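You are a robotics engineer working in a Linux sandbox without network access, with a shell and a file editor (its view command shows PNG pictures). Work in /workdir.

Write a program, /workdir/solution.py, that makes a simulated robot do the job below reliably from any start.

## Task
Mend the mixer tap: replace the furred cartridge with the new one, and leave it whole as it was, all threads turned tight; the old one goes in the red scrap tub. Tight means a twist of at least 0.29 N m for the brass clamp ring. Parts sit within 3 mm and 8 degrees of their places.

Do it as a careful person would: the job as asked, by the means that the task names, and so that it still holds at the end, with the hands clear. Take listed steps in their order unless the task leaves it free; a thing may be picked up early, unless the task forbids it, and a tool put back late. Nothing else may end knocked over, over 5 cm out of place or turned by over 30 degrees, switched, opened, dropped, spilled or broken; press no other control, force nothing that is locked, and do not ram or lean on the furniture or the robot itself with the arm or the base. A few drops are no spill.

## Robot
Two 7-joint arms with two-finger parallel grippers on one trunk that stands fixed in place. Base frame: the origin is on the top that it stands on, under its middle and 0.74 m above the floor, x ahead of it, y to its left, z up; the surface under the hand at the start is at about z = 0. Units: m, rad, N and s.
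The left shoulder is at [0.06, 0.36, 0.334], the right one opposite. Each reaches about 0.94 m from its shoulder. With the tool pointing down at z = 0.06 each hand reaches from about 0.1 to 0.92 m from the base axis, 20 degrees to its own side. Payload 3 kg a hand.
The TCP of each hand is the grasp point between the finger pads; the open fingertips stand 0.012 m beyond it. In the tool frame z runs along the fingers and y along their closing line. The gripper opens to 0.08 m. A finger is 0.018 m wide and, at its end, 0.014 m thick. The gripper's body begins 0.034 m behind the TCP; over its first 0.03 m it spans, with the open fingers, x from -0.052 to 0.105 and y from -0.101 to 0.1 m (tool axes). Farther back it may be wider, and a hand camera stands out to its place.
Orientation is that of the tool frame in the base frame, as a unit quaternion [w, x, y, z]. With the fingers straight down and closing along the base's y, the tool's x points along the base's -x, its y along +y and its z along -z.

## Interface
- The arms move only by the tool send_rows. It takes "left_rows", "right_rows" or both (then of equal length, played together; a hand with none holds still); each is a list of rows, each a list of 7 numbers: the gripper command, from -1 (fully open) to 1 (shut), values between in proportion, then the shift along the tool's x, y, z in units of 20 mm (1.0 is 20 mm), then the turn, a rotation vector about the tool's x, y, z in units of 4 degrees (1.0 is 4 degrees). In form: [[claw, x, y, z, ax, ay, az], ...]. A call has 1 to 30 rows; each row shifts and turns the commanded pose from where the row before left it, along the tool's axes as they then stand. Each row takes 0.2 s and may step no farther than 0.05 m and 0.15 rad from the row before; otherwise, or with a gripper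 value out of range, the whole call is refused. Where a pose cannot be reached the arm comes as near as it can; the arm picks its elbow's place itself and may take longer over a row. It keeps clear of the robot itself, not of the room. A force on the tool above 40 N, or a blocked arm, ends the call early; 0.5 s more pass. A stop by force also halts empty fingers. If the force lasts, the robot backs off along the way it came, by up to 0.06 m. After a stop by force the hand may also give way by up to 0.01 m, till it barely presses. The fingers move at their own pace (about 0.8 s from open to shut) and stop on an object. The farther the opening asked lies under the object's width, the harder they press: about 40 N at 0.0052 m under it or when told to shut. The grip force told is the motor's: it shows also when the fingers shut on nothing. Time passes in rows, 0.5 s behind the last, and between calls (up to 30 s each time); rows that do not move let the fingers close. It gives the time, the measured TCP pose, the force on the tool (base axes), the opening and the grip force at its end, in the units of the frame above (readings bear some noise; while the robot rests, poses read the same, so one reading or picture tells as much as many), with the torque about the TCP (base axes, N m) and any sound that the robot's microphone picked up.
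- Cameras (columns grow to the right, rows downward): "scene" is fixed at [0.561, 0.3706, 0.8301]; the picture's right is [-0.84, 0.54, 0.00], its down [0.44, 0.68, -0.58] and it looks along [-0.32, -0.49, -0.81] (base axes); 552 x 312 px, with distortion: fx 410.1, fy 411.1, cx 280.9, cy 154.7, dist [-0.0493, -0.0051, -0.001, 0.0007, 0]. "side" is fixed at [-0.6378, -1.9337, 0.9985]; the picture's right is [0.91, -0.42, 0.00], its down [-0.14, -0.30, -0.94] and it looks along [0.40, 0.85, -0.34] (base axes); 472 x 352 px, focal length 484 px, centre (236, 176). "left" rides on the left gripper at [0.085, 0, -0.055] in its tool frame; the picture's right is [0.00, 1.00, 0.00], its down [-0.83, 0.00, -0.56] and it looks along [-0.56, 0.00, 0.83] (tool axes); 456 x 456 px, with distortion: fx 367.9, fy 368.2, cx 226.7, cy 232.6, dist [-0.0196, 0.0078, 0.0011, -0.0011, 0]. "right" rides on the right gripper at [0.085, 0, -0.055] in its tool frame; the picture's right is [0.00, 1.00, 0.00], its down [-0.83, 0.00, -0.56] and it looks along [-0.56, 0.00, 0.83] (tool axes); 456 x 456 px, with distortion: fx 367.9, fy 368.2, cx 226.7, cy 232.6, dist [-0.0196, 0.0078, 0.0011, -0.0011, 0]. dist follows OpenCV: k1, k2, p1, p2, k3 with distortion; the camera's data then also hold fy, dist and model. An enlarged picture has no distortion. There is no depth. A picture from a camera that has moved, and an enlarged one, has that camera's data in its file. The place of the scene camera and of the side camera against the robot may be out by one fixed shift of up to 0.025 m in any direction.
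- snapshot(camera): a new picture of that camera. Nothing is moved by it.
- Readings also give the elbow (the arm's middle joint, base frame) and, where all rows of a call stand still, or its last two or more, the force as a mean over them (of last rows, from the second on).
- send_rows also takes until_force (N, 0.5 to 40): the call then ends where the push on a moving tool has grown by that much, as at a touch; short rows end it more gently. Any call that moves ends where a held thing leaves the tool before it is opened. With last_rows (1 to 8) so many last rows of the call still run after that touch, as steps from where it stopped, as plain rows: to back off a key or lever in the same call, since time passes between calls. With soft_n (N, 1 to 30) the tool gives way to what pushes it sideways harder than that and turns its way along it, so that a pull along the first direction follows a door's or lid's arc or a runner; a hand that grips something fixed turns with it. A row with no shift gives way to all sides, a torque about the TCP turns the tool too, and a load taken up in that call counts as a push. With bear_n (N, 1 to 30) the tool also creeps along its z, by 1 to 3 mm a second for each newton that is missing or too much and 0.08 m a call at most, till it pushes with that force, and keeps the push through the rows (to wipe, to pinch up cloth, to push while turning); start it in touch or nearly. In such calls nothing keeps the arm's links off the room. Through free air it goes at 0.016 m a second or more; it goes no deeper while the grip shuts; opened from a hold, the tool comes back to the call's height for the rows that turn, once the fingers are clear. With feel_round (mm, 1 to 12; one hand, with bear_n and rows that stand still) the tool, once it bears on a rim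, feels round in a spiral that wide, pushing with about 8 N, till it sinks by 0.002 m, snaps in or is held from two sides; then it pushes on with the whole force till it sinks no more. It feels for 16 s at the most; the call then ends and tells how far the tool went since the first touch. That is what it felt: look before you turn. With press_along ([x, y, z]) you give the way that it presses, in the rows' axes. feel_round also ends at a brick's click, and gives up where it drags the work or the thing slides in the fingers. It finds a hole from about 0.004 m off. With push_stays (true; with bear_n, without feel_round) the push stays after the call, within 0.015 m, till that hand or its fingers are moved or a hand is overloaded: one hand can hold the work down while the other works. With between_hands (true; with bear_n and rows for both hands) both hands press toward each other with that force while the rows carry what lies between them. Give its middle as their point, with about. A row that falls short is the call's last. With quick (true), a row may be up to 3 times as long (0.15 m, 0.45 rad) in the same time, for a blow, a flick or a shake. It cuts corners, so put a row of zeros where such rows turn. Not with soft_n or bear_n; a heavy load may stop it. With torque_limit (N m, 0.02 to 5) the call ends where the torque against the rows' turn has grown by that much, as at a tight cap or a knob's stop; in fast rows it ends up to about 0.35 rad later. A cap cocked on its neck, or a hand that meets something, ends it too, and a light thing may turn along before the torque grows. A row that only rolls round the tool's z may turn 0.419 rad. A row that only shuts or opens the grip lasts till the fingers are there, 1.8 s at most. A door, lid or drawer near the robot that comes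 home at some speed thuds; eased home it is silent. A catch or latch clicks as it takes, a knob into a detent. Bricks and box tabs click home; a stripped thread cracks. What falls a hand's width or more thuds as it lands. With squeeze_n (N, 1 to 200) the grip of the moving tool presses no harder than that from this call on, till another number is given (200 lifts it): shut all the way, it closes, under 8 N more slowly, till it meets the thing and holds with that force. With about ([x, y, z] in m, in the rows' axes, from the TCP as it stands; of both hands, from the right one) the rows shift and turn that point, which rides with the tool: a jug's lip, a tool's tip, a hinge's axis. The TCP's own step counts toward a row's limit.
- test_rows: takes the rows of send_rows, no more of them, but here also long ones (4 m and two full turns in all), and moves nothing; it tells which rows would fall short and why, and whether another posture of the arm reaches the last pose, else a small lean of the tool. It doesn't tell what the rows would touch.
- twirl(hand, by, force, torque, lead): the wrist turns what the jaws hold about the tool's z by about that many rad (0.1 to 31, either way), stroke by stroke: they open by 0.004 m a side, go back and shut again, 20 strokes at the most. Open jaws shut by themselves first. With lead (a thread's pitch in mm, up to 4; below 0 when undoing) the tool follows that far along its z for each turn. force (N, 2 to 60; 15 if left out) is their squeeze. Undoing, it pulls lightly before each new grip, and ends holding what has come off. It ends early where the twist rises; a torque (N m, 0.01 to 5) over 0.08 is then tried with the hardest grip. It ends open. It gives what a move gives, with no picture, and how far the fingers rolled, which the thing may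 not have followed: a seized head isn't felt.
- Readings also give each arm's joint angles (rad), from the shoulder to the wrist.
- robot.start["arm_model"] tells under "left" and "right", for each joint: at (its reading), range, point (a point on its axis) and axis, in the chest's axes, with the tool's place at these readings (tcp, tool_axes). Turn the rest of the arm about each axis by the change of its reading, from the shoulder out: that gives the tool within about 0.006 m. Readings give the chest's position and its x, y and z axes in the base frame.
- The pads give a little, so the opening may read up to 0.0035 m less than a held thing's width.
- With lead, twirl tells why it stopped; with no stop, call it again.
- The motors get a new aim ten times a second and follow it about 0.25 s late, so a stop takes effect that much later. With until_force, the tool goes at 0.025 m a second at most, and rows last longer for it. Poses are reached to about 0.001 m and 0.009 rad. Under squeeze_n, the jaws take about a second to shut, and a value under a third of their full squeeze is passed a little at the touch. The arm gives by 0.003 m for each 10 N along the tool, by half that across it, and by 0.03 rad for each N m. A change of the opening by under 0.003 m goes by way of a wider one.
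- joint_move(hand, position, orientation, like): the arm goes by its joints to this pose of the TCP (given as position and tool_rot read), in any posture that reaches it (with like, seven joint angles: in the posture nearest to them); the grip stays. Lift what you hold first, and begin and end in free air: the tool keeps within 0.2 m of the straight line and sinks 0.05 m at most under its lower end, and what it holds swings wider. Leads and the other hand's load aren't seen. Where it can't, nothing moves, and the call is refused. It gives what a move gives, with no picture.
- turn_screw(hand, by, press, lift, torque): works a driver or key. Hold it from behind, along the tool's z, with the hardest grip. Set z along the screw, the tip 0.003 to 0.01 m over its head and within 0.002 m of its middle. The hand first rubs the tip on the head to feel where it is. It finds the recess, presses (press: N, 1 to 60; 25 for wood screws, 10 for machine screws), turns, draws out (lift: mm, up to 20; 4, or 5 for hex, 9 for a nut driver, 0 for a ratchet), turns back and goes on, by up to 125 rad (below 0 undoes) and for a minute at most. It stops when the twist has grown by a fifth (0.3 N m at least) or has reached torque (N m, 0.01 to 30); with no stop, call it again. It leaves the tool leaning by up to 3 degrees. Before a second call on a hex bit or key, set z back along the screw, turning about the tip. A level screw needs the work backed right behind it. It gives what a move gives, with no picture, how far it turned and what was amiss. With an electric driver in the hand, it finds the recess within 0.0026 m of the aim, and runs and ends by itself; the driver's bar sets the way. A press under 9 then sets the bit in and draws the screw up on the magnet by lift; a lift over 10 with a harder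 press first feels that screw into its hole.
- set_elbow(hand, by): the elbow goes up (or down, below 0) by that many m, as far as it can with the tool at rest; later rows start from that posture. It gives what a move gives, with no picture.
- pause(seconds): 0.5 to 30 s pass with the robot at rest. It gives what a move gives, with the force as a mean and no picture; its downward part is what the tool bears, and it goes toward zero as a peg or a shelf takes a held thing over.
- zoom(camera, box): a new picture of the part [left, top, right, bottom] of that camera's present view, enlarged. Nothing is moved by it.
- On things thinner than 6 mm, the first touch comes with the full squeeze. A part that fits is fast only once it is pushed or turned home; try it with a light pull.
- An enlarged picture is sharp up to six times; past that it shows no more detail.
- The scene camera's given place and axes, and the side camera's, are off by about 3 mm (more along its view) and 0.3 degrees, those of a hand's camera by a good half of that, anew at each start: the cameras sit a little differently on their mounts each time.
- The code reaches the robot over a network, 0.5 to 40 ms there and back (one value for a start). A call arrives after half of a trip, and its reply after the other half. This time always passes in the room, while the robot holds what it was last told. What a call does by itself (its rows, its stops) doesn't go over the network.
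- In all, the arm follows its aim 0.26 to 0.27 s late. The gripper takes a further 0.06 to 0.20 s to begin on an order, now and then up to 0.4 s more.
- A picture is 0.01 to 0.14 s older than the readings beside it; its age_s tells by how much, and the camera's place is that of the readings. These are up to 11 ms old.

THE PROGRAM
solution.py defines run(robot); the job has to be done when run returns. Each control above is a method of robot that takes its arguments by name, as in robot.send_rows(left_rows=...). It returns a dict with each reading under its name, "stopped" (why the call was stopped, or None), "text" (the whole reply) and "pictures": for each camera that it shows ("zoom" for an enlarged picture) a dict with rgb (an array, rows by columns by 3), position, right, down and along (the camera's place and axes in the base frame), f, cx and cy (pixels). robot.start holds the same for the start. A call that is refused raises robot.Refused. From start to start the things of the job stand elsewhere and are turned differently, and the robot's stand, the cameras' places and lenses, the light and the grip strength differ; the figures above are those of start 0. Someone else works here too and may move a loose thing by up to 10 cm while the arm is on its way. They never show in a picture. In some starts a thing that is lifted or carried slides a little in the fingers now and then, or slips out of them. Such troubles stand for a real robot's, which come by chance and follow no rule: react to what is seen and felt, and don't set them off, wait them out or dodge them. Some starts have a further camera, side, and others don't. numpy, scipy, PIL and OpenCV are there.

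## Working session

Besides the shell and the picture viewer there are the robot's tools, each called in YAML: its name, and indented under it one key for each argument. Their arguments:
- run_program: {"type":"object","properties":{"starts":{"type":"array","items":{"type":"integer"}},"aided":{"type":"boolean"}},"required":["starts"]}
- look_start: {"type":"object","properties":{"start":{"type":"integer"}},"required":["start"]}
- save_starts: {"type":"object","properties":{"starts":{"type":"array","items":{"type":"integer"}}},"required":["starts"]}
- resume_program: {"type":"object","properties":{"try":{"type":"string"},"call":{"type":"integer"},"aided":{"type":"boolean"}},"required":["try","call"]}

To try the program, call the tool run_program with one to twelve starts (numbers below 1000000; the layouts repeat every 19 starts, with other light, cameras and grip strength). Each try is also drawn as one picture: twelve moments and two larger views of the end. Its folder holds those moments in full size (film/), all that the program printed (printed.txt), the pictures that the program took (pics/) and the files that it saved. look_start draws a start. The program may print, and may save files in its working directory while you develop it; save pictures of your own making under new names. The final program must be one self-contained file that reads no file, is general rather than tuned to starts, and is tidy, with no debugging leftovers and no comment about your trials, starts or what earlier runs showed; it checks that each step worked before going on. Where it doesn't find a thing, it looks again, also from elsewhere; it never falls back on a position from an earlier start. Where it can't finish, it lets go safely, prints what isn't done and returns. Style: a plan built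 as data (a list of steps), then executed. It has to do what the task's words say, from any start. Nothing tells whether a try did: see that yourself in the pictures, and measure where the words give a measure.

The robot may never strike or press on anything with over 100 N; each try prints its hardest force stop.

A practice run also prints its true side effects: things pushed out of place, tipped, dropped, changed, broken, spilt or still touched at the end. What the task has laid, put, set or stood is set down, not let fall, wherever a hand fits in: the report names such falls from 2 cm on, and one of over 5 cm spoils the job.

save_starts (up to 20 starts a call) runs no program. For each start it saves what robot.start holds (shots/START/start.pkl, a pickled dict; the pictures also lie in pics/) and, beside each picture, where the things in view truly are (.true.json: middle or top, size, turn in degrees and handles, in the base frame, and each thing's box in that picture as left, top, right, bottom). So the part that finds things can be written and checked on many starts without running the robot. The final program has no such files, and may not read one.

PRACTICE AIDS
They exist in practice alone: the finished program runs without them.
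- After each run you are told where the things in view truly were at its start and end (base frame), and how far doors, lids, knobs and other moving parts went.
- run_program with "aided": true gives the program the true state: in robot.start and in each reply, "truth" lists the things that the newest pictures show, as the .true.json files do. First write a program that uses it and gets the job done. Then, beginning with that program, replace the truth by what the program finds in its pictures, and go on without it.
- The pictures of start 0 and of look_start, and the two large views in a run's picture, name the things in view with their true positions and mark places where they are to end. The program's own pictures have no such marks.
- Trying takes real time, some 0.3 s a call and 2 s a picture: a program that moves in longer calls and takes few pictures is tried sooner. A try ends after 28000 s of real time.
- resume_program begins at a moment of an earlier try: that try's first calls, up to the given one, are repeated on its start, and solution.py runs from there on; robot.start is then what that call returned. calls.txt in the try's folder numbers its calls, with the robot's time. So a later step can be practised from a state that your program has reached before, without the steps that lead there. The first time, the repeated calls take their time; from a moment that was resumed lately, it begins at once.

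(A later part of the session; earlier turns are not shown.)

run_program:
  starts: [19,4,23,30,31,32,33,34,35,36,37,39]
  aided: true

```text
start 19: the program ran to its end; ended at 853 s after 694 calls; force stops 0; side effects: none; picture: runs/029_start19/film.png
truly, at the start (base frame, m): new cartridge middle [0.245, -0.166, 0.036], turned 152.0 degrees; chrome dome middle [0.34, 0.0, 0.12], turned -90.0 degrees; mixer lever middle [0.306, 0.0, 0.155], turned -90.0 degrees; red scrap tub top [0.055, -0.16, 0.004], turned 96.0 degrees; leaflet middle [0.524, -0.058, 0.133], turned -90.0 degrees
truly, at the end (base frame, m): new cartridge middle [0.338, 0.0, 0.117], turned -91.0 degrees; chrome dome middle [0.34, 0.0, 0.12], turned -90.0 degrees; mixer lever middle [0.306, 0.001, 0.155], turned -91.0 degrees; furred cartridge middle [0.057, -0.161, 0.04], turned 134.0 degrees; red scrap tub top [0.055, -0.16, 0.004], turned 96.0 degrees; leaflet middle [0.524, -0.058, 0.133], turned -90.0 degrees; red scrap tub middle [0.055, -0.16, 0.02], turned -84.0 degrees
  SLIP MADE lever
  the lever has left the fingers
  SLIP MADE furred cartridge
  the furred cartridge has left the fingers
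  tightened to 0.40 N m
The tap is mended.

start 4: the program ran to its end; ended at 629 s after 1033 calls; force stops 0; side effects: none; picture: runs/029_start4/film.png
truly, at the start (base frame, m): new cartridge middle [0.123, -0.122, 0.036], turned 133.0 degrees; chrome dome middle [0.01, -0.2, 0.12], turned 90.0 degrees; mixer lever middle [0.044, -0.2, 0.155], turned 90.0 degrees; red scrap tub top [0.295, -0.04, 0.004], turned -84.0 degrees; red scrap tub middle [0.295, -0.04, 0.02], turned 96.0 degrees
truly, at the end (base frame, m): new cartridge middle [0.141, -0.039, 0.036], turned 117.0 degrees; red stop ring middle [0.131, -0.076, 0.005], turned 88.0 degrees; brass clamp ring middle [0.283, 0.1, 0.008], turned 65.0 degrees; chrome dome middle [0.301, -0.179, 0.017], turned 109.0 degrees; mixer lever middle [0.168, -0.189, 0.012], turned 176.0 degrees; furred cartridge middle [0.298, -0.041, 0.04], turned 95.0 degrees; red scrap tub top [0.295, -0.04, 0.004], turned -84.0 degrees; red scrap tub middle [0.295, -0.04, 0.02], turned 96.0 degrees; leaflet middle [-0.238, -0.164, 0.133], turned 90.0 degrees
  SLIP MADE lever
  the lever has left the fingers
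  stopped in row 27 (left hand): the arm was blocked (arm near the other arm); the commanded pose is now the measured one
  the lever is nowhere to be seen
  SLIP MADE red stop ring
  the red stop ring has left the fingers
  the new cartridge has to be taken anew
  the new cartridge does not stay in one place
  the new cartridge does not stay in one place
  the new cartridge does not stay in one place
  the new cartridge does not stay in one place
  the new cartridge does not stay in one place
Not done: fit the new cartridge; set the brass clamp ring on its thread; tighten the brass clamp ring; fit the red stop ring; fit the chrome dome; fit the lever; take the hand away

start 23: the program ran to its end; ended at 381 s after 338 calls; force stops 0; side effects: none; picture: runs/029_start23/film.png
truly, at the start (base frame, m): new cartridge middle [0.123, -0.122, 0.036], turned 133.0 degrees; chrome dome middle [0.01, -0.2, 0.12], turned 90.0 degrees; mixer lever middle [0.043, -0.2, 0.155], turned 90.0 degrees; red scrap tub top [0.295, -0.04, 0.004], turned -84.0 degrees; red scrap tub middle [0.295, -0.04, 0.02], turned 96.0 degrees
truly, at the end (base frame, m): new cartridge middle [0.32, 0.064, 0.017], turned 104.0 degrees; red stop ring middle [0.278, 0.1, 0.005], turned 105.0 degrees; brass clamp ring middle [0.164, -0.136, 0.008], turned -39.0 degrees; chrome dome middle [0.161, -0.02, 0.017], turned 100.0 degrees; mixer lever middle [0.315, -0.269, 0.017], turned 27.0 degrees; furred cartridge middle [0.296, -0.041, 0.04], turned 95.0 degrees; red scrap tub top [0.295, -0.04, 0.004], turned -84.0 degrees; red scrap tub middle [0.295, -0.04, 0.02], turned 96.0 degrees
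  SLIP MADE brass clamp ring
  the brass clamp ring has left the fingers
  SLIP MADE new cartridge
  the new cartridge has left the fingers
  no way to the new cartridge
  no way to the new cartridge
  no way to the new cartridge
  no way to the new cartridge
  no way to the new cartridge
Not done: fit the new cartridge; set the brass clamp ring on its thread; tighten the brass clamp ring; fit the red stop ring; fit the chrome dome; fit the lever; take the hand away

start 30: the program ran to its end; ended at 318 s after 1638 calls; force stops 0; side effects: none; picture: runs/029_start30/film.png
truly, at the start (base frame, m): new cartridge middle [0.113, 0.078, 0.036], turned -152.0 degrees; chrome dome middle [0.01, -0.15, 0.12], turned 90.0 degrees; mixer lever middle [0.044, -0.15, 0.155], turned 90.0 degrees; red scrap tub top [0.295, 0.01, 0.004], turned -84.0 degrees; red scrap tub middle [0.295, 0.01, 0.02], turned 96.0 degrees
truly, at the end (base frame, m): new cartridge middle [0.113, 0.078, 0.036], turned -152.0 degrees; red stop ring middle [0.22, -0.199, 0.005], turned 121.0 degrees; brass clamp ring middle [0.3, -0.279, 0.008], turned 161.0 degrees; chrome dome middle [0.2, -0.101, 0.017], turned 62.0 degrees; mixer lever middle [0.317, -0.149, 0.017], turned 150.0 degrees; red scrap tub top [0.295, 0.01, 0.004], turned -84.0 degrees; red scrap tub middle [0.295, 0.01, 0.02], turned 96.0 degrees
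  the tub is nowhere to be seen
  the tub is nowhere to be seen
  the tub is nowhere to be seen
  the tub is nowhere to be seen
  the tub is nowhere to be seen
  the tub is nowhere to be seen
Not done: put the furred cartridge in the scrap tub; look at the new cartridge; fit the new cartridge; set the brass clamp ring on its thread; tighten the brass clamp ring; fit the red stop ring; fit the chrome dome; fit the lever; take the hand away

start 31: the program ran to its end; ended at 329 s after 329 calls; force stops 0; side effects: none; picture: runs/029_start31/film.png
truly, at the start (base frame, m): new cartridge middle [0.22, -0.116, 0.036], turned -130.0 degrees; chrome dome middle [0.34, 0.0, 0.12], turned -90.0 degrees; mixer lever middle [0.306, 0.0, 0.155], turned -90.0 degrees; red scrap tub top [0.055, -0.16, 0.004], turned 96.0 degrees; leaflet middle [0.589, 0.084, 0.133], turned -104.0 degrees
truly, at the end (base frame, m): new cartridge middle [0.22, -0.116, 0.036], turned -130.0 degrees; red stop ring middle [0.361, -0.18, 0.005], turned -109.0 degrees; brass clamp ring middle [0.201, 0.082, 0.008], turned -73.0 degrees; chrome dome middle [0.459, 0.281, 0.017], turned -48.0 degrees; mixer lever middle [0.392, 0.199, 0.017], turned -125.0 degrees; furred cartridge middle [0.163, 0.038, 0.017], turned -98.0 degrees; red scrap tub top [0.055, -0.16, 0.004], turned 96.0 degrees; red scrap tub middle [0.055, -0.16, 0.02], turned -84.0 degrees
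  the furred cartridge has left the fingers
  no way to the furred cartridge
  no way to the furred cartridge
  no way to the furred cartridge
  no way to the furred cartridge
  no way to the furred cartridge
Not done: put the furred cartridge in the scrap tub; look at the new cartridge; fit the new cartridge; set the brass clamp ring on its thread; tighten the brass clamp ring; fit the red stop ring; fit the chrome dome; fit the lever; take the hand away

start 32: the program ran to its end; ended at 647 s after 504 calls; force stops 0; side effects: none; picture: runs/029_start32/film.png
truly, at the start (base frame, m): new cartridge middle [0.225, -0.09, 0.036], turned -7.0 degrees; chrome dome middle [0.34, 0.0, 0.12], turned -90.0 degrees; mixer lever middle [0.306, 0.0, 0.155], turned -90.0 degrees; red scrap tub top [0.055, -0.16, 0.004], turned 96.0 degrees; leaflet middle [0.622, -0.052, 0.133], turned -95.0 degrees
truly, at the end (base frame, m): new cartridge middle [0.339, 0.0, 0.117], turned -90.0 degrees; chrome dome middle [0.34, 0.0, 0.12], turned -89.0 degrees; mixer lever middle [0.307, -0.001, 0.155], turned -89.0 degrees; furred cartridge middle [0.054, -0.162, 0.04], turned -129.0 degrees; red scrap tub top [0.055, -0.16, 0.004], turned 96.0 degrees; leaflet middle [0.622, -0.052, 0.133], turned -95.0 degrees; red scrap tub middle [0.055, -0.16, 0.02], turned -84.0 degrees
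  SLIP MADE lever
  the lever has left the fingers
  SLIP MADE brass clamp ring
  the brass clamp ring has left the fingers
  tightened to 0.39 N m
  the red stop ring has left the fingers
The tap is mended.

start 33: the program ran to its end; ended at 394 s after 422 calls; force stops 0; side effects: mixer furred was dropped, not set down; picture: runs/029_start33/film.png
truly, at the start (base frame, m): new cartridge middle [0.263, -0.238, 0.036], turned -141.0 degrees; chrome dome middle [0.34, 0.0, 0.12], turned -90.0 degrees; mixer lever middle [0.306, 0.0, 0.155], turned -90.0 degrees; red scrap tub top [0.055, -0.16, 0.004], turned 96.0 degrees; leaflet middle [0.556, 0.099, 0.133], turned -99.0 degrees
truly, at the end (base frame, m): new cartridge middle [0.263, -0.238, 0.036], turned -141.0 degrees; red stop ring middle [0.346, -0.154, 0.005], turned -146.0 degrees; brass clamp ring middle [0.419, -0.201, 0.008], turned -67.0 degrees; chrome dome middle [0.201, -0.1, 0.017], turned -121.0 degrees; mixer lever middle [0.335, 0.182, 0.017], turned -131.0 degrees; furred cartridge middle [0.254, -0.013, 0.018], turned 147.0 degrees; red scrap tub top [0.055, -0.16, 0.004], turned 96.0 degrees; red scrap tub middle [0.055, -0.16, 0.02], turned -84.0 degrees; leaflet middle [0.556, 0.099, 0.133], turned -99.0 degrees
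  SLIP MADE red stop ring
  the red stop ring has left the fingers
  SLIP MADE furred cartridge
  the furred cartridge has left the fingers
  the furred cartridge is nowhere to be seen
  no way to the furred cartridge
  no way to the furred cartridge
  no way to the furred cartridge
  no way to the furred cartridge
Not done: put the furred cartridge in the scrap tub; look at the new cartridge; fit the new cartridge; set the brass clamp ring on its thread; tighten the brass clamp ring; fit the red stop ring; fit the chrome dome; fit the lever; take the hand away

start 34: the program ran to its end; ended at 628 s after 492 calls; force stops 0; side effects: none; picture: runs/029_start34/film.png
truly, at the start (base frame, m): new cartridge middle [0.287, -0.201, 0.036], turned -59.0 degrees; chrome dome middle [0.34, 0.0, 0.12], turned -90.0 degrees; mixer lever middle [0.306, 0.0, 0.155], turned -90.0 degrees; red scrap tub top [0.055, -0.16, 0.004], turned 96.0 degrees; leaflet middle [0.565, 0.126, 0.133], turned -91.0 degrees
truly, at the end (base frame, m): new cartridge middle [0.339, 0.001, 0.117], turned -91.0 degrees; chrome dome middle [0.34, 0.0, 0.12], turned -90.0 degrees; mixer lever middle [0.307, 0.0, 0.155], turned -89.0 degrees; furred cartridge middle [0.055, -0.16, 0.04], turned -126.0 degrees; red scrap tub top [0.055, -0.16, 0.004], turned 96.0 degrees; leaflet middle [0.565, 0.126, 0.133], turned -91.0 degrees; red scrap tub middle [0.055, -0.16, 0.02], turned -84.0 degrees
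  SLIP MADE new cartridge
  the new cartridge has left the fingers
  tightened to 0.40 N m
  the fingers did not find the red stop ring
The tap is mended.

start 35: the program ran to its end; ended at 777 s after 751 calls; force stops 0; side effects: mixer furred was dropped, not set down; picture: runs/029_start35/film.png
truly, at the start (base frame, m): new cartridge middle [0.214, -0.228, 0.036], turned 3.0 degrees; chrome dome middle [0.34, 0.0, 0.12], turned -90.0 degrees; mixer lever middle [0.306, 0.0, 0.155], turned -90.0 degrees; red scrap tub top [0.055, -0.16, 0.004], turned 96.0 degrees; leaflet middle [0.52, 0.096, 0.133], turned -92.0 degrees
truly, at the end (base frame, m): new cartridge middle [0.338, 0.0, 0.117], turned -91.0 degrees; chrome dome middle [0.34, 0.0, 0.12], turned -90.0 degrees; mixer lever middle [0.306, 0.0, 0.155], turned -90.0 degrees; furred cartridge middle [0.054, -0.202, 0.022], turned 95.0 degrees; red scrap tub top [0.051, -0.162, 0.004], turned 97.0 degrees; leaflet middle [0.52, 0.096, 0.133], turned -92.0 degrees; red scrap tub middle [0.051, -0.162, 0.02], turned -83.0 degrees
  SLIP MADE furred cartridge
  the furred cartridge has left the fingers
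  SLIP MADE new cartridge
  the new cartridge has left the fingers
  tightened to 0.40 N m
  the lever has left the fingers
The tap is mended.

start 36: the program ran to its end; ended at 332 s after 256 calls; force stops 0; side effects: mixer furred was dropped, not set down; picture: runs/029_start36/film.png
truly, at the start (base frame, m): new cartridge middle [0.209, -0.147, 0.036], turned -133.0 degrees; chrome dome middle [0.29, 0.15, 0.12], turned -90.0 degrees; mixer lever middle [0.256, 0.15, 0.155], turned -90.0 degrees; red scrap tub top [0.162, -0.035, 0.004], turned -176.0 degrees; leaflet middle [0.547, 0.119, 0.133], turned -79.0 degrees
truly, at the end (base frame, m): new cartridge middle [0.209, -0.147, 0.036], turned -133.0 degrees; red stop ring middle [0.379, -0.12, 0.005], turned -114.0 degrees; brass clamp ring middle [0.319, 0.3, 0.008], turned -23.0 degrees; chrome dome middle [0.299, -0.04, 0.017], turned -137.0 degrees; mixer lever middle [0.381, 0.007, 0.017], turned -158.0 degrees; furred cartridge middle [0.188, 0.045, 0.017], turned -73.0 degrees; red scrap tub top [0.162, -0.04, 0.004], turned -178.0 degrees; red scrap tub middle [0.162, -0.04, 0.02], turned 2.0 degrees; little body lotion bottle middle [0.31, -1.07, 0.036], turned -90.0 degrees; white dental kit middle [0.39, -1.07, 0.013], turned -90.0 degrees; blue dental kit middle [0.45, -1.07, 0.013], turned -90.0 degrees; little conditioner bottle middle [0.31, -1.14, 0.036], turned -90.0 degrees; leaflet middle [0.547, 0.119, 0.133], turned -79.0 degrees; little bath gel bottle middle [0.22, -1.14, 0.036], turned -90.0 degrees
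  SLIP MADE lever
  the lever has left the fingers
  SLIP MADE furred cartridge
  the furred cartridge has left the fingers
  no way to the furred cartridge
  no way to the furred cartridge
  no way to the furred cartridge
  no way to the furred cartridge
  no way to the furred cartridge
Not done: put the furred cartridge in the scrap tub; look at the new cartridge; fit the new cartridge; set the brass clamp ring on its thread; tighten the brass clamp ring; fit the red stop ring; fit the chrome dome; fit the lever; take the hand away

start 37: the program ran to its end; ended at 312 s after 338 calls; force stops 0; side effects: mixer furred was dropped, not set down; picture: runs/029_start37/film.png
truly, at the start (base frame, m): new cartridge middle [0.33, -0.284, 0.036], turned -158.0 degrees; chrome dome middle [0.34, 0.0, 0.12], turned -90.0 degrees; mixer lever middle [0.306, 0.0, 0.155], turned -90.0 degrees; red scrap tub top [0.055, -0.16, 0.004], turned 96.0 degrees; leaflet middle [0.567, 0.051, 0.133], turned -74.0 degrees
truly, at the end (base frame, m): new cartridge middle [0.33, -0.284, 0.036], turned -158.0 degrees; red stop ring middle [0.319, 0.141, 0.005], turned -88.0 degrees; brass clamp ring middle [0.2, 0.079, 0.008], turned -72.0 degrees; chrome dome middle [0.401, -0.161, 0.017], turned -104.0 degrees; mixer lever middle [0.223, -0.107, 0.017], turned -140.0 degrees; furred cartridge middle [0.169, -0.008, 0.017], turned -152.0 degrees; red scrap tub top [0.055, -0.16, 0.004], turned 96.0 degrees; red scrap tub middle [0.055, -0.16, 0.02], turned -84.0 degrees; leaflet middle [0.567, 0.051, 0.133], turned -74.0 degrees
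  SLIP MADE furred cartridge
  the furred cartridge has left the fingers
  no way to the furred cartridge
  no way to the furred cartridge
  no way to the furred cartridge
  no way to the furred cartridge
  no way to the furred cartridge
Not done: put the furred cartridge in the scrap tub; look at the new cartridge; fit the new cartridge; set the brass clamp ring on its thread; tighten the brass clamp ring; fit the red stop ring; fit the chrome dome; fit the lever; take the hand away

start 39: the program ran to its end; ended at 379 s after 366 calls; force stops 0; side effects: mixer furred was dropped, not set down; picture: runs/029_start39/film.png
truly, at the start (base frame, m): new cartridge middle [0.236, 0.018, 0.036], turned -62.0 degrees; chrome dome middle [0.06, -0.2, 0.12], turned 90.0 degrees; mixer lever middle [0.094, -0.2, 0.155], turned 90.0 degrees; red scrap tub top [0.345, -0.04, 0.004], turned -84.0 degrees; red scrap tub middle [0.345, -0.04, 0.02], turned 96.0 degrees
truly, at the end (base frame, m): new cartridge middle [0.236, 0.018, 0.036], turned -62.0 degrees; red stop ring middle [0.166, -0.074, 0.005], turned 93.0 degrees; brass clamp ring middle [0.36, 0.098, 0.008], turned 98.0 degrees; chrome dome middle [0.241, -0.14, 0.017], turned 60.0 degrees; mixer lever middle [0.35, -0.235, 0.017], turned 65.0 degrees; furred cartridge middle [0.139, -0.094, 0.017], turned -131.0 degrees; red scrap tub top [0.345, -0.04, 0.004], turned -84.0 degrees; red scrap tub middle [0.345, -0.04, 0.02], turned 96.0 degrees
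  SLIP MADE furred cartridge
  the furred cartridge has left the fingers
  no way to the furred cartridge
  no way to the furred cartridge
  no way to the furred cartridge
  no way to the furred cartridge
  no way to the furred cartridge
Not done: put the furred cartridge in the scrap tub; look at the new cartridge; fit the new cartridge; set the brass clamp ring on its thread; tighten the brass clamp ring; fit the red stop ring; fit the chrome dome; fit the lever; take the hand away
```

```bash
cd /workdir && ls && wc -l src/*.py && python3 dev/sm.py 029
```

```text
__pycache__
dev
mk.sh
pics
runs
shots
solution.py
src
src_022
start0
   24 src/00_head.py
  214 src/10_arm.py
   92 src/20_view.py
  136 src/30_tap.py
  362 src/40_parts.py
  119 src/50_room.py
  237 src/60_hand.py
  546 src/70_job.py
   45 src/90_plan.py
 1775 total
== 029_start4
   [82 62s] ##   SLIP MADE lever
   [83 64s] ##   the lever has left the fingers
   [333 81s]      STOP stopped in row 27 (left hand): the arm was blocked (arm near the other arm); the commanded pose is now the measured one  q[ 0
   [333 81s] ##   stopped in row 27 (left hand): the arm was blocked (arm near the other arm); the commanded pose is now the measured one
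   [593 94s] measure_on_tap lever rise -4.9 seen 0.63 true (array([ 0.1657, -0.2224, -0.008 , 86.    ]), 176)
   [593 94s] ##   the lever is nowhere to be seen
   [690 168s] ##   SLIP MADE red stop ring
   [691 169s] ##   the red stop ring has left the fingers
   [698 180s] MOVED red stop ring [0.01, -0.2, 0.126] -> [0.131, -0.076, 0.005] 88.0 tilt 0
   [863 386s] ##   the new cartridge has to be taken anew
   [896 430s] ##   the new cartridge does not stay in one place
   [929 478s] ##   the new cartridge does not stay in one place
   [962 526s] ##   the new cartridge does not stay in one place
   [995 574s] ##   the new cartridge does not stay in one place
   [1028 622s] ##   the new cartridge does not stay in one place
   [1033 629s] ## Not done: fit the new cartridge; set the brass clamp ring on its thread; tighten the brass clamp ring; fit the red stop ring; fit the chrome dome; fit the 
   sounds  pop@76 thud q[ 0.4@81 pop@666 thud q[-0.8@689 | gf ['30.2']
   times 0 2 32 113 147 186 313 349 353 629 | tests failed 611
== 029_start19
   [41 51s] ##   SLIP MADE lever
   [42 52s] ##   the lever has left the fingers
   [184 262s] ##   SLIP MADE furred cartridge
   [185 264s] ##   the furred cartridge has left the fingers
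   [204 272s] MOVED furred cartridge [0.339, 0.0, 0.117] -> [0.234, -0.064, 0.036] -103.0 tilt 0
   [541 624s] ##   tightened to 0.40 N m
   [638 770s] MOVED mixer lever [0.429, 0.317, 0.013] -> [0.422, 0.303, 0.044] 59.0 tilt 99
   [639 773s] MOVED mixer lever [0.422, 0.303, 0.044] -> [0.422, 0.303, 0.022] 59.0 tilt 99
   [643 781s] MOVED mixer lever [0.422, 0.303, 0.017] -> [0.422, 0.304, 0.053] -109.0 tilt 41
   [644 786s] MOVED mixer lever [0.422, 0.304, 0.053] -> [0.423, 0.304, 0.024] -109.0 tilt 41
   [645 787s] MOVED mixer lever [0.423, 0.304, 0.024] -> [0.421, 0.305, 0.015] -98.0 tilt 43
   [646 792s] MOVED mixer lever [0.421, 0.305, 0.015] -> [0.429, 0.315, 0.017] -100.0 tilt 0
   sounds  pop@35 thud q[-0.8@40 pop@58 thud q[ 0.4@183 snap@598 snap@674 pop@675 snap@685 | gf ['29.5']
   times 0 2 31 61 95 121 234 331 335 376 417 629 667 705 850 854 | tests failed 36
== 029_start23
   [220 259s] ##   SLIP MADE brass clamp ring
   [221 260s] ##   the brass clamp ring has left the fingers
   [292 344s] ##   SLIP MADE new cartridge
   [293 345s] ##   the new cartridge has left the fingers
   [308 361s] ##   no way to the new cartridge
   [315 365s] ##   no way to the new cartridge
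   [322 370s] ##   no way to the new cartridge
   [329 374s] ##   no way to the new cartridge
   [336 379s] ##   no way to the new cartridge
   [338 380s] ## Not done: fit the new cartridge; set the brass clamp ring on its thread; tighten the brass clamp ring; fit the red stop ring; fit the chrome dome; fit the l
   sounds  pop@77 pop@98 thud q[-1.@291 | gf ['42.7']
   times 0 2 34 73 102 130 276 312 318 380 | tests failed 59
== 029_start30
   [408 237s] ##   the tub is nowhere to be seen
   [655 255s] ##   the tub is nowhere to be seen
   [900 267s] ##   the tub is nowhere to be seen
   [1145 280s] ##   the tub is nowhere to be seen
   [1390 292s] ##   the tub is nowhere to be seen
   [1635 304s] ##   the tub is nowhere to be seen
   [1638 318s] ## Not done: put the furred cartridge in the scrap tub; look at the new cartridge; fit the new cartridge; set the brass clamp ring on its thread; tighten the 
   sounds  pop@36 pop@56 | gf ['37.7']
   times 0 3 32 59 88 116 237 318 | tests failed 1467
== 029_start31
   [191 257s]     STOP stopped in row 10 (left hand): the held thing left the tool; the commanded pose is now the measured one HEARD thud q[-0.   0.
   [192 259s] ##   the furred cartridge has left the fingers
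   [231 287s] ##   no way to the furred cartridge
   [255 297s] ##   no way to the furred cartridge
   [279 307s] ##   no way to the furred cartridge
   [303 317s] ##   no way to the furred cartridge
   [327 327s] ##   no way to the furred cartridge
   [329 329s] ## Not done: put the furred cartridge in the scrap tub; look at the new cartridge; fit the new cartridge; set the brass clamp ring on its thread; tighten the b
   sounds  pop@36 pop@58 thud q[-0.@191 | gf ['31.1']
   times 0 3 32 61 91 118 232 329 | tests failed 72
== 029_start32
   [41 52s] ##   SLIP MADE lever
   [42 53s] ##   the lever has left the fingers
   [154 227s] ##   SLIP MADE brass clamp ring
   [155 229s] ##   the brass clamp ring has left the fingers
   [391 503s] ##   tightened to 0.39 N m
   [411 524s]     STOP stopped in row 3 (left hand): the held thing left the tool; the commanded pose is now the measured one   
   [411 524s] ##   the red stop ring has left the fingers
   sounds  pop@35 thud q[-0.8@40 pop@58 thud q[ 0.5@153 snap@467 snap@495 | gf ['36.6']
   times 0 3 31 63 97 124 238 274 277 326 361 508 569 606 643 647 | tests failed 13
== 029_start33
   [82 109s] ##   SLIP MADE red stop ring
   [83 110s] ##   the red stop ring has left the fingers
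   [191 258s] ##   SLIP MADE furred cartridge
   [192 259s] ##   the furred cartridge has left the fingers
   [268 317s] measure_on_tap furred cartridge rise 3.2 seen 0.67 true (array([ 0.254, -0.013, -0.001, 57.   ]), 90)
   [268 317s] ##   the furred cartridge is nowhere to be seen
   [348 361s] ##   no way to the furred cartridge
   [372 371s] ##   no way to the furred cartridge
   [396 381s] ##   no way to the furred cartridge
   [420 392s] ##   no way to the furred cartridge
   [422 394s] ## Not done: put the furred cartridge in the scrap tub; look at the new cartridge; fit the new cartridge; set the brass clamp ring on its thread; tighten the b
   sounds  pop@37 pop@58 thud q[ 0.7@190 | gf ['32.0']
   times 0 2 31 62 89 121 233 394 | tests failed 125
== 029_start34
   SLID [193 254s] measure_in_hand furred cartridge shift [0.  0.  0.4] seen 0.89 true [ 0.6 -0.5  2.1] 2.1 tilt 0
   [221 288s] ##   SLIP MADE new cartridge
   [222 289s] ##   the new cartridge has left the fingers
   [374 479s] ##   tightened to 0.40 N m
   [388 495s] MOVED red stop ring [0.421, -0.179, 0.005] -> [0.345, -0.229, 0.005] -127.0 tilt 0
   [391 498s] ##   the fingers did not find the red stop ring
   sounds  pop@39 pop@59 thud q[-0.8@220 snap@450 snap@483 | gf ['36.6']
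   times 0 3 30 62 90 118 226 263 269 331 370 486 546 585 624 628 | tests failed 13
== 029_start35
   [180 251s] ##   SLIP MADE furred cartridge
   [181 252s] ##   the furred cartridge has left the fingers
   [373 291s] ##   SLIP MADE new cartridge
   [374 292s] ##   the new cartridge has left the fingers
   SLID [407 336s] measure_in_hand new cartridge shift [-2.6  0.   4.1] seen 0.91 true [ 1.2 -1.4  2.3] -4.1 tilt 0
   [571 523s] ##   tightened to 0.40 N m
   [646 624s]     STOP stopped in row 8 (left hand): the held thing left the tool; the commanded pose is now the measured one HEARD thud q[ 0.4  0.2
   [647 626s] ##   the lever has left the fingers
   [706 696s] MOVED mixer lever [0.392, -0.232, 0.013] -> [0.407, -0.225, 0.044] -170.0 tilt 98
   [707 700s] MOVED mixer lever [0.407, -0.225, 0.044] -> [0.406, -0.226, 0.021] -170.0 tilt 98
   [711 708s] MOVED mixer lever [0.407, -0.225, 0.017] -> [0.406, -0.226, 0.054] 30.0 tilt 41
   [712 712s] MOVED mixer lever [0.406, -0.226, 0.054] -> [0.406, -0.226, 0.025] 30.0 tilt 41
   [713 714s] MOVED mixer lever [0.406, -0.226, 0.025] -> [0.405, -0.229, 0.016] 39.0 tilt 44
   [714 719s] MOVED mixer lever [0.405, -0.229, 0.016] -> [0.388, -0.232, 0.017] 36.0 tilt 0
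   sounds  pop@35 pop@54 thud q[ 0.7@179 thud q[-0.7@372 snap@624 thud q[ 0.4@646 snap@742 | gf ['33.6']
   times 0 2 31 60 88 116 226 264 267 346 384 529 565 604 774 777 | tests failed 188
== 029_start36
   [40 54s] ##   SLIP MADE lever
   [41 56s] ##   the lever has left the fingers
   [186 275s] ##   SLIP MADE furred cartridge
   [187 277s] ##   the furred cartridge has left the fingers
   [206 294s] ##   no way to the furred cartridge
   [218 303s] ##   no way to the furred cartridge
   [230 312s] ##   no way to the furred cartridge
   [242 321s] ##   no way to the furred cartridge
   [254 330s] ##   no way to the furred cartridge
   [256 332s] ## Not done: put the furred cartridge in the scrap tub; look at the new cartridge; fit the new cartridge; set the brass clamp ring on its thread; tighten the b
   sounds  pop@35 thud q[-0.2@39 pop@57 thud q[-0.1@185 | gf ['32.9']
   times 0 3 34 66 99 126 244 332 | tests failed 8
== 029_start37
   [189 254s] MOVED mixer lever [0.222, -0.093, 0.017] -> [0.223, -0.107, 0.017] -140.0 tilt 0
   [190 255s] ##   SLIP MADE furred cartridge
   [191 257s] ##   the furred cartridge has left the fingers
   [243 271s] ##   no way to the furred cartridge
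   [264 280s] ##   no way to the furred cartridge
   [288 290s] ##   no way to the furred cartridge
   [312 300s] ##   no way to the furred cartridge
   [336 310s] ##   no way to the furred cartridge
   [338 312s] ## Not done: put the furred cartridge in the scrap tub; look at the new cartridge; fit the new cartridge; set the brass clamp ring on its thread; tighten the b
   sounds  pop@36 pop@56 thud q[ 0.4@189 | gf ['40.2']
   times 0 3 31 62 90 118 228 312 | tests failed 93
== 029_start39
   SLID [120 89s] measure_in_hand chrome dome shift [-4.8  0.   3.1] seen 0.69 true [-0.  -0.1 -0.8] -0.0 tilt 0
   [291 316s] MOVED red stop ring [0.16, -0.081, 0.005] -> [0.166, -0.074, 0.005] 93.0 tilt 0
   [292 318s] ##   SLIP MADE furred cartridge
   [293 319s] ##   the furred cartridge has left the fingers
   [316 341s] ##   no way to the furred cartridge
   [328 350s] ##   no way to the furred cartridge
   [340 359s] ##   no way to the furred cartridge
   [352 368s] ##   no way to the furred cartridge
   [364 377s] ##   no way to the furred cartridge
   [366 379s] ## Not done: put the furred cartridge in the scrap tub; look at the new cartridge; fit the new cartridge; set the brass clamp ring on its thread; tighten the b
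   sounds  pop@91 pop@113 thud q[-0.2@291 | gf ['34.7']
   times 0 3 33 66 98 125 293 379 | tests failed 68
```

```bash
cd /workdir && cat src/00_head.py src/10_arm.py src/20_view.py
```

```text
"""Replaces the cartridge of a mixer tap with one arm, guided by that hand's camera and by touch.

A pose is the array [x, y, z, yaw, pitch, roll] (m and degrees; all angles zero: fingers straight down,
the camera on the side of the base's -x). Yaw is never wrapped, so that the wrist turns the right way round.
"""
import re
from dataclasses import dataclass
from functools import cached_property, partial
from itertools import islice, permutations, product

import cv2
import numpy as np
from scipy import ndimage
from scipy.optimize import least_squares
from scipy.spatial.transform import Rotation


class Trouble(Exception):
    """A step did not work out, but may be tried again."""


class NoWay(Trouble):
    """None of the poses asked for is both clear and in reach."""


# ---------------------------------------------------------------- geometry

DOWN = np.diag([-1.0, 1.0, -1.0])
UP = np.array([0.0, 0.0, 1.0])
CAMERA_AT = np.array([0.085, 0.0, -0.056])


def pose_at(xy, z, yaw, pitch=0.0, roll=0.0):
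    return np.array([xy[0], xy[1], z, yaw, pitch, roll], float)


def changed(pose, **new):
    pose = np.array(pose, float)
    for name, value in new.items():
        pose[("x", "y", "z", "yaw", "pitch", "roll").index(name)] = value
    return pose


def axes(pose):
    return Rotation.from_euler("ZYX", pose[3:], degrees=True).as_matrix() @ DOWN


def heading(degrees):
    return np.array([np.cos(np.radians(degrees)), np.sin(np.radians(degrees))])


def bearing(vector):
    return float(np.degrees(np.arctan2(vector[1], vector[0])))


def wrap(degrees, near=0.0, period=360.0):
    return near + (degrees - near + period / 2) % period - period / 2


def turn_z(degrees):
    return Rotation.from_euler("z", degrees, degrees=True).as_matrix()


def norm(vector):
    return float(np.linalg.norm(vector))


def subdivide(path, step, turn):
    """The poses along a path, no more than step (m) and turn (degrees) apart."""
    poses = [path[0]]
    for a, b in zip(path, path[1:]):
        count = int(np.ceil(max(norm(b[:3] - a[:3]) / step, norm(b[3:] - a[3:]) / turn) - 1e-9))
        poses += [a + (b - a) * (i + 1) / count for i in range(count)]
    return poses


# ---------------------------------------------------------------- the arm

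class Arm:
    """One arm: its readings, its moves and its kinematics."""

    def __init__(self, robot, side):
        self.robot, self.side = robot, side
        self.outward = 1.0 if side == "left" else -1.0
        self.reply = robot.start
        self.claw = -1.0
        self.snapped = False
        model, chest = robot.start["arm_model"][side], np.array(robot.start["chest position"])
        self.zero = np.array(model["at"])
        self.low, self.high = np.array(model["range"]).T
        self.points = np.array(model["point"]) + chest
        self.lines = np.array(model["axis"]) / np.linalg.norm(model["axis"], axis=1, keepdims=True)
        self.tip = np.array(model["tcp"]) + chest
        self.tip_axes = Rotation.from_matrix(np.array(model["tool_axes"]).T).as_matrix()
        self.shoulder = self.points[0]
        self.aim = np.zeros(6)
        self.aim = self.pose

    def read(self, name):
        return self.reply[f"{self.side}_{name}"]

    @property
    def pose(self):
        w, x, y, z = self.read("tool_rot")
        angles = (Rotation.from_quat([x, y, z, w]) * Rotation.from_matrix(DOWN)).as_euler("ZYX", degrees=True)
        angles[0] = wrap(angles[0], self.aim[3])
        return np.r_[self.read("position"), angles]

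    @property
    def gap(self):
        return self.read("finger_gap")

    @property
    def force(self):
        return np.array(self.reply.get(f"{self.side}_mean force", self.read("ft_force")))

    @property
    def stopped(self):
        return self.reply["stopped"] or ""

    def note(self, reply):
        """Keeps a reply, and whether the last that was heard of a catch was its taking or its letting go."""
        self.reply = reply
        for sound in re.findall("snap|pop", str(reply.get("heard"))):
            self.snapped = sound == "snap"

    def rows(self, poses):
        rows = []
        for a, b in zip(poses, poses[1:]):
            shift = axes(a).T @ (b[:3] - a[:3]) / 0.02
            turn = Rotation.from_matrix(axes(a).T @ axes(b)).as_rotvec(degrees=True) / 4
            rows.append([float(v) for v in (self.claw, *shift, *turn)])
        return rows

    def send(self, rows, **options):
        self.note(self.robot.send_rows(**{f"{self.side}_rows": rows}, **options))

    def move(self, *path, step=0.035, turn=7.5, **options):
        """Goes along the path. Tells whether it came to its end."""
        poses = subdivide([self.aim, *path], step, turn)
        for first in range(0, len(poses) - 1, 30):
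            stretch = poses[first:first + 31]
            self.send(self.rows(stretch), **options)
            self.aim = stretch[-1]
            miss = self.pose - self.aim
            if self.stopped or "out of reach" in self.reply["text"] or norm(miss[:3]) > 0.012 or norm(miss[3:]) > 5:
                self.aim = self.pose
                return False
            if "soft_n" in options or "bear_n" in options:
                self.aim = self.pose
        return True

    def settle(self, goal, within=0.0008):
        """Goes to a pose nearby, and corrects it by its reading."""
        self.move(goal, step=0.01)
        for _ in range(4):
            miss = goal - self.pose
            if norm(miss[:2]) < within and abs(miss[2]) < 0.001 and norm(miss[3:]) < 0.8:
                break
            self.aim = goal - 0.8 * miss
            self.move(goal)
        self.aim = goal.copy()

    def hold_still(self, rows=2, **options):
        self.send([[self.claw, 0, 0, 0, 0, 0, 0]] * rows, **options)

    def fingers(self, gap, squeeze=200):
        self.claw = float(np.clip(1 - gap / 0.04, -1, 1))
        self.send([[self.claw, 0, 0, 0, 0, 0, 0]], squeeze_n=squeeze)

    def rehearse(self, path):
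        """Tries a path without moving. Gives the last pose that is in reach and the robot's objection, if any."""
        fineness = 1.0
        while len(poses := subdivide([self.aim, *path], 0.08 * fineness, 5 * fineness)) > 31:
            fineness *= 1.25
        if len(poses) < 2:
            return self.aim, ""
        text = self.robot.test_rows(**{f"{self.side}_rows": self.rows(poses)})["text"]
        short = re.search(r"fall short: row (\d+)", text)
        return (poses[int(short.group(1)) - 1], text) if short else (poses[-1], "")

    def forward(self, joints):
        """The TCP, the tool's axes, and a point and a direction of each joint's axis."""
        turn, shift, points, lines = np.eye(3), np.zeros(3), [], []
        steps = Rotation.from_rotvec(self.lines * (joints - self.zero)[:, None]).as_matrix()
        for point, line, step in zip(self.points, self.lines, steps):
            points.append(turn @ point + shift)
            lines.append(turn @ line)
            shift = shift + turn @ (point - step @ point)
            turn = turn @ step
        return turn @ self.tip + shift, turn @ self.tip_axes, np.array(points), np.array(lines)

    def posture(self, pose, swing):
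        """Joint angles for a pose, with the elbow swung outward by about that many degrees; None if there are none."""
        reach = bearing(pose[:2] - self.shoulder[:2])
        guess = np.radians([-self.outward * reach - 80, swing, 95, 130, 0, 60, self.outward * (pose[3] - reach)])
        wanted = axes(pose)

        def miss(joints):
            tip, tool, points, _ = self.forward(joints)
            line = (points[4] - points[0]) / norm(points[4] - points[0])
            beside = np.cross(UP, line) * self.outward
            elbow = points[3] - points[0]
            swung = np.arctan2(elbow @ beside, elbow @ np.cross(line, beside) * self.outward)
            return np.r_[tip - pose[:3], 0.3 * Rotation.from_matrix(wanted @ tool.T).as_rotvec(),
                         0.003 * (swung - np.radians(swing))]

        low, high = self.low + 0.03, self.high - 0.03
        fit = least_squares(miss, np.clip(guess, low + 0.01, high - 0.01), bounds=(low, high), max_nfev=60)
        return fit.x if norm(fit.fun[:6]) < 0.002 else None

    def jump(self, pose, joints):
        """Goes by the joints to a pose, in the posture nearest to the given one. Tells whether it did."""
        x, y, z, w = Rotation.from_matrix(axes(pose)).as_quat()
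        try:
            self.note(self.robot.joint_move(hand=self.side, position=[float(v) for v in pose[:3]],
                                            orientation=[float(v) for v in (w, x, y, z)],
                                            like=[float(v) for v in joints]))
        except self.robot.Refused:
            return False
        self.aim = pose.copy()
        if self.stopped:
            self.aim = self.pose
        return not self.stopped

    def park(self, azimuth=63.0):
        """Turns the whole arm away to its own side, with the upper arm upright."""
        joints = np.radians([-azimuth, -3, 0, 123, 0, 60, 0])
        tip = self.forward(joints)[0]
        return self.jump(pose_at(tip, max(tip[2], 0.34), azimuth * self.outward), joints)

    def natural_yaw(self, xy):
        return bearing(np.asarray(xy)[:2] - self.shoulder[:2])

    def yaw_near(self, yaw, xy):
        """The same yaw, written as the turn that the wrist can make at that place."""
        return wrap(yaw, self.natural_yaw(xy) - 80 * self.outward)

# ---------------------------------------------------------------- pictures

class View:
    """A picture with its camera's geometry. The mount is the camera's small shift (m) and turn (rad) on the hand."""

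    def __init__(self, picture, mount=np.zeros(6)):
        self.picture = picture
        self.rgb = np.asarray(picture["rgb"], np.float32)
        self.focal = np.array([picture["f"], picture.get("fy") or picture["f"]])
        self.middle = np.array([picture["cx"], picture["cy"]]) - 0.5
        self.lens = np.zeros(5) if picture.get("dist") is None else np.array(picture["dist"], float)
        self.size = np.array(self.rgb.shape[1::-1])
        self.remount(mount)

    def remount(self, mount):
        given = np.column_stack([self.picture[name] for name in ("right", "down", "along")])
        self.eye = np.array(self.picture["position"]) + given @ mount[:3]
        self.axes = given @ Rotation.from_rotvec(mount[3:]).as_matrix()

    def project(self, points):
        local = (np.asarray(points) - self.eye) @ self.axes
        x, y = np.moveaxis(np.clip(local[..., :2] / np.maximum(local[..., 2:], 1e-3), -2, 2), -1, 0)
        k1, k2, p1, p2, k3 = self.lens
        r2 = x * x + y * y
        swell = 1 + r2 * (k1 + r2 * (k2 + r2 * k3))
        bent = np.stack([x * swell + 2 * p1 * x * y + p2 * (r2 + 2 * x * x),
                         y * swell + 2 * p2 * x * y + p1 * (r2 + 2 * y * y)], axis=-1)
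        return self.middle + self.focal * bent

    def on_level(self, pixels, z):
        """The points at height z that are seen at these pixels."""
        flat = (np.reshape(pixels, (-1, 1, 2)) - self.middle) / self.focal
        flat = cv2.undistortPoints(flat, np.eye(3), self.lens).reshape(-1, 2)
        rays = np.c_[flat, np.ones(len(flat))] @ self.axes.T
        return self.eye + rays * ((z - self.eye[2]) / np.minimum(rays[:, 2], -1e-3))[:, None]

    def shows(self, points, border=2):
        pixels = self.project(points)
        return np.all((pixels >= border) & (pixels <= self.size - 1 - border), axis=-1)

    def colours(self, points, image=None):
        return sample(self.rgb if image is None else image, self.project(points))

    def box_round(self, point, radius):
        """The square of the picture that holds a ball, for an enlargement."""
        half = np.clip(self.focal[0] * radius / max((point - self.eye) @ self.axes[:, 2], 0.02), 38, min(self.size) / 2)
        centre = np.clip(self.project(point), half, self.size - half)
        return [int(round(v)) for v in (*(centre - half), *(centre + half))]


def sample(image, pixels, border=cv2.BORDER_REPLICATE):
    """The image's values at fractional pixels, for an array of pixels of any shape."""
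    flat = np.asarray(pixels, np.float32).reshape(-1, 2)
    padded = np.resize(flat, (-(-len(flat) // 512), 512, 2))
    values = cv2.remap(image, padded, None, cv2.INTER_LINEAR, borderMode=border)
    return values.reshape(-1, *image.shape[2:])[:len(flat)].reshape(*np.shape(pixels)[:-1], *image.shape[2:])


def patch(centre, half, step):
    """A level square of points round a centre."""
    offsets = np.arange(-round(half / step), round(half / step) + 1) * step
    return np.asarray(centre) + np.stack(np.broadcast_arrays(offsets[:, None], offsets[None, :], 0.0), axis=-1)


def log_rgb(rgb):
    return np.moveaxis(np.log(np.maximum(rgb, 0) + 8), -1, 0)


def brightness(rgb):
    return log_rgb(rgb).mean(axis=0)


def redness(rgb):
    red, green, blue = log_rgb(rgb)
    return red - np.maximum(green, blue)


def blueness(rgb):
    red, green, blue = log_rgb(rgb)
    return blue - (red + green) / 2


def yellowness(rgb):
    red, green, blue = log_rgb(rgb)
    return np.minimum(red, green) - blue


def tint(rgb):
    red, green, blue = log_rgb(rgb)
    return np.stack([red - green, blue - green], axis=-1)
```

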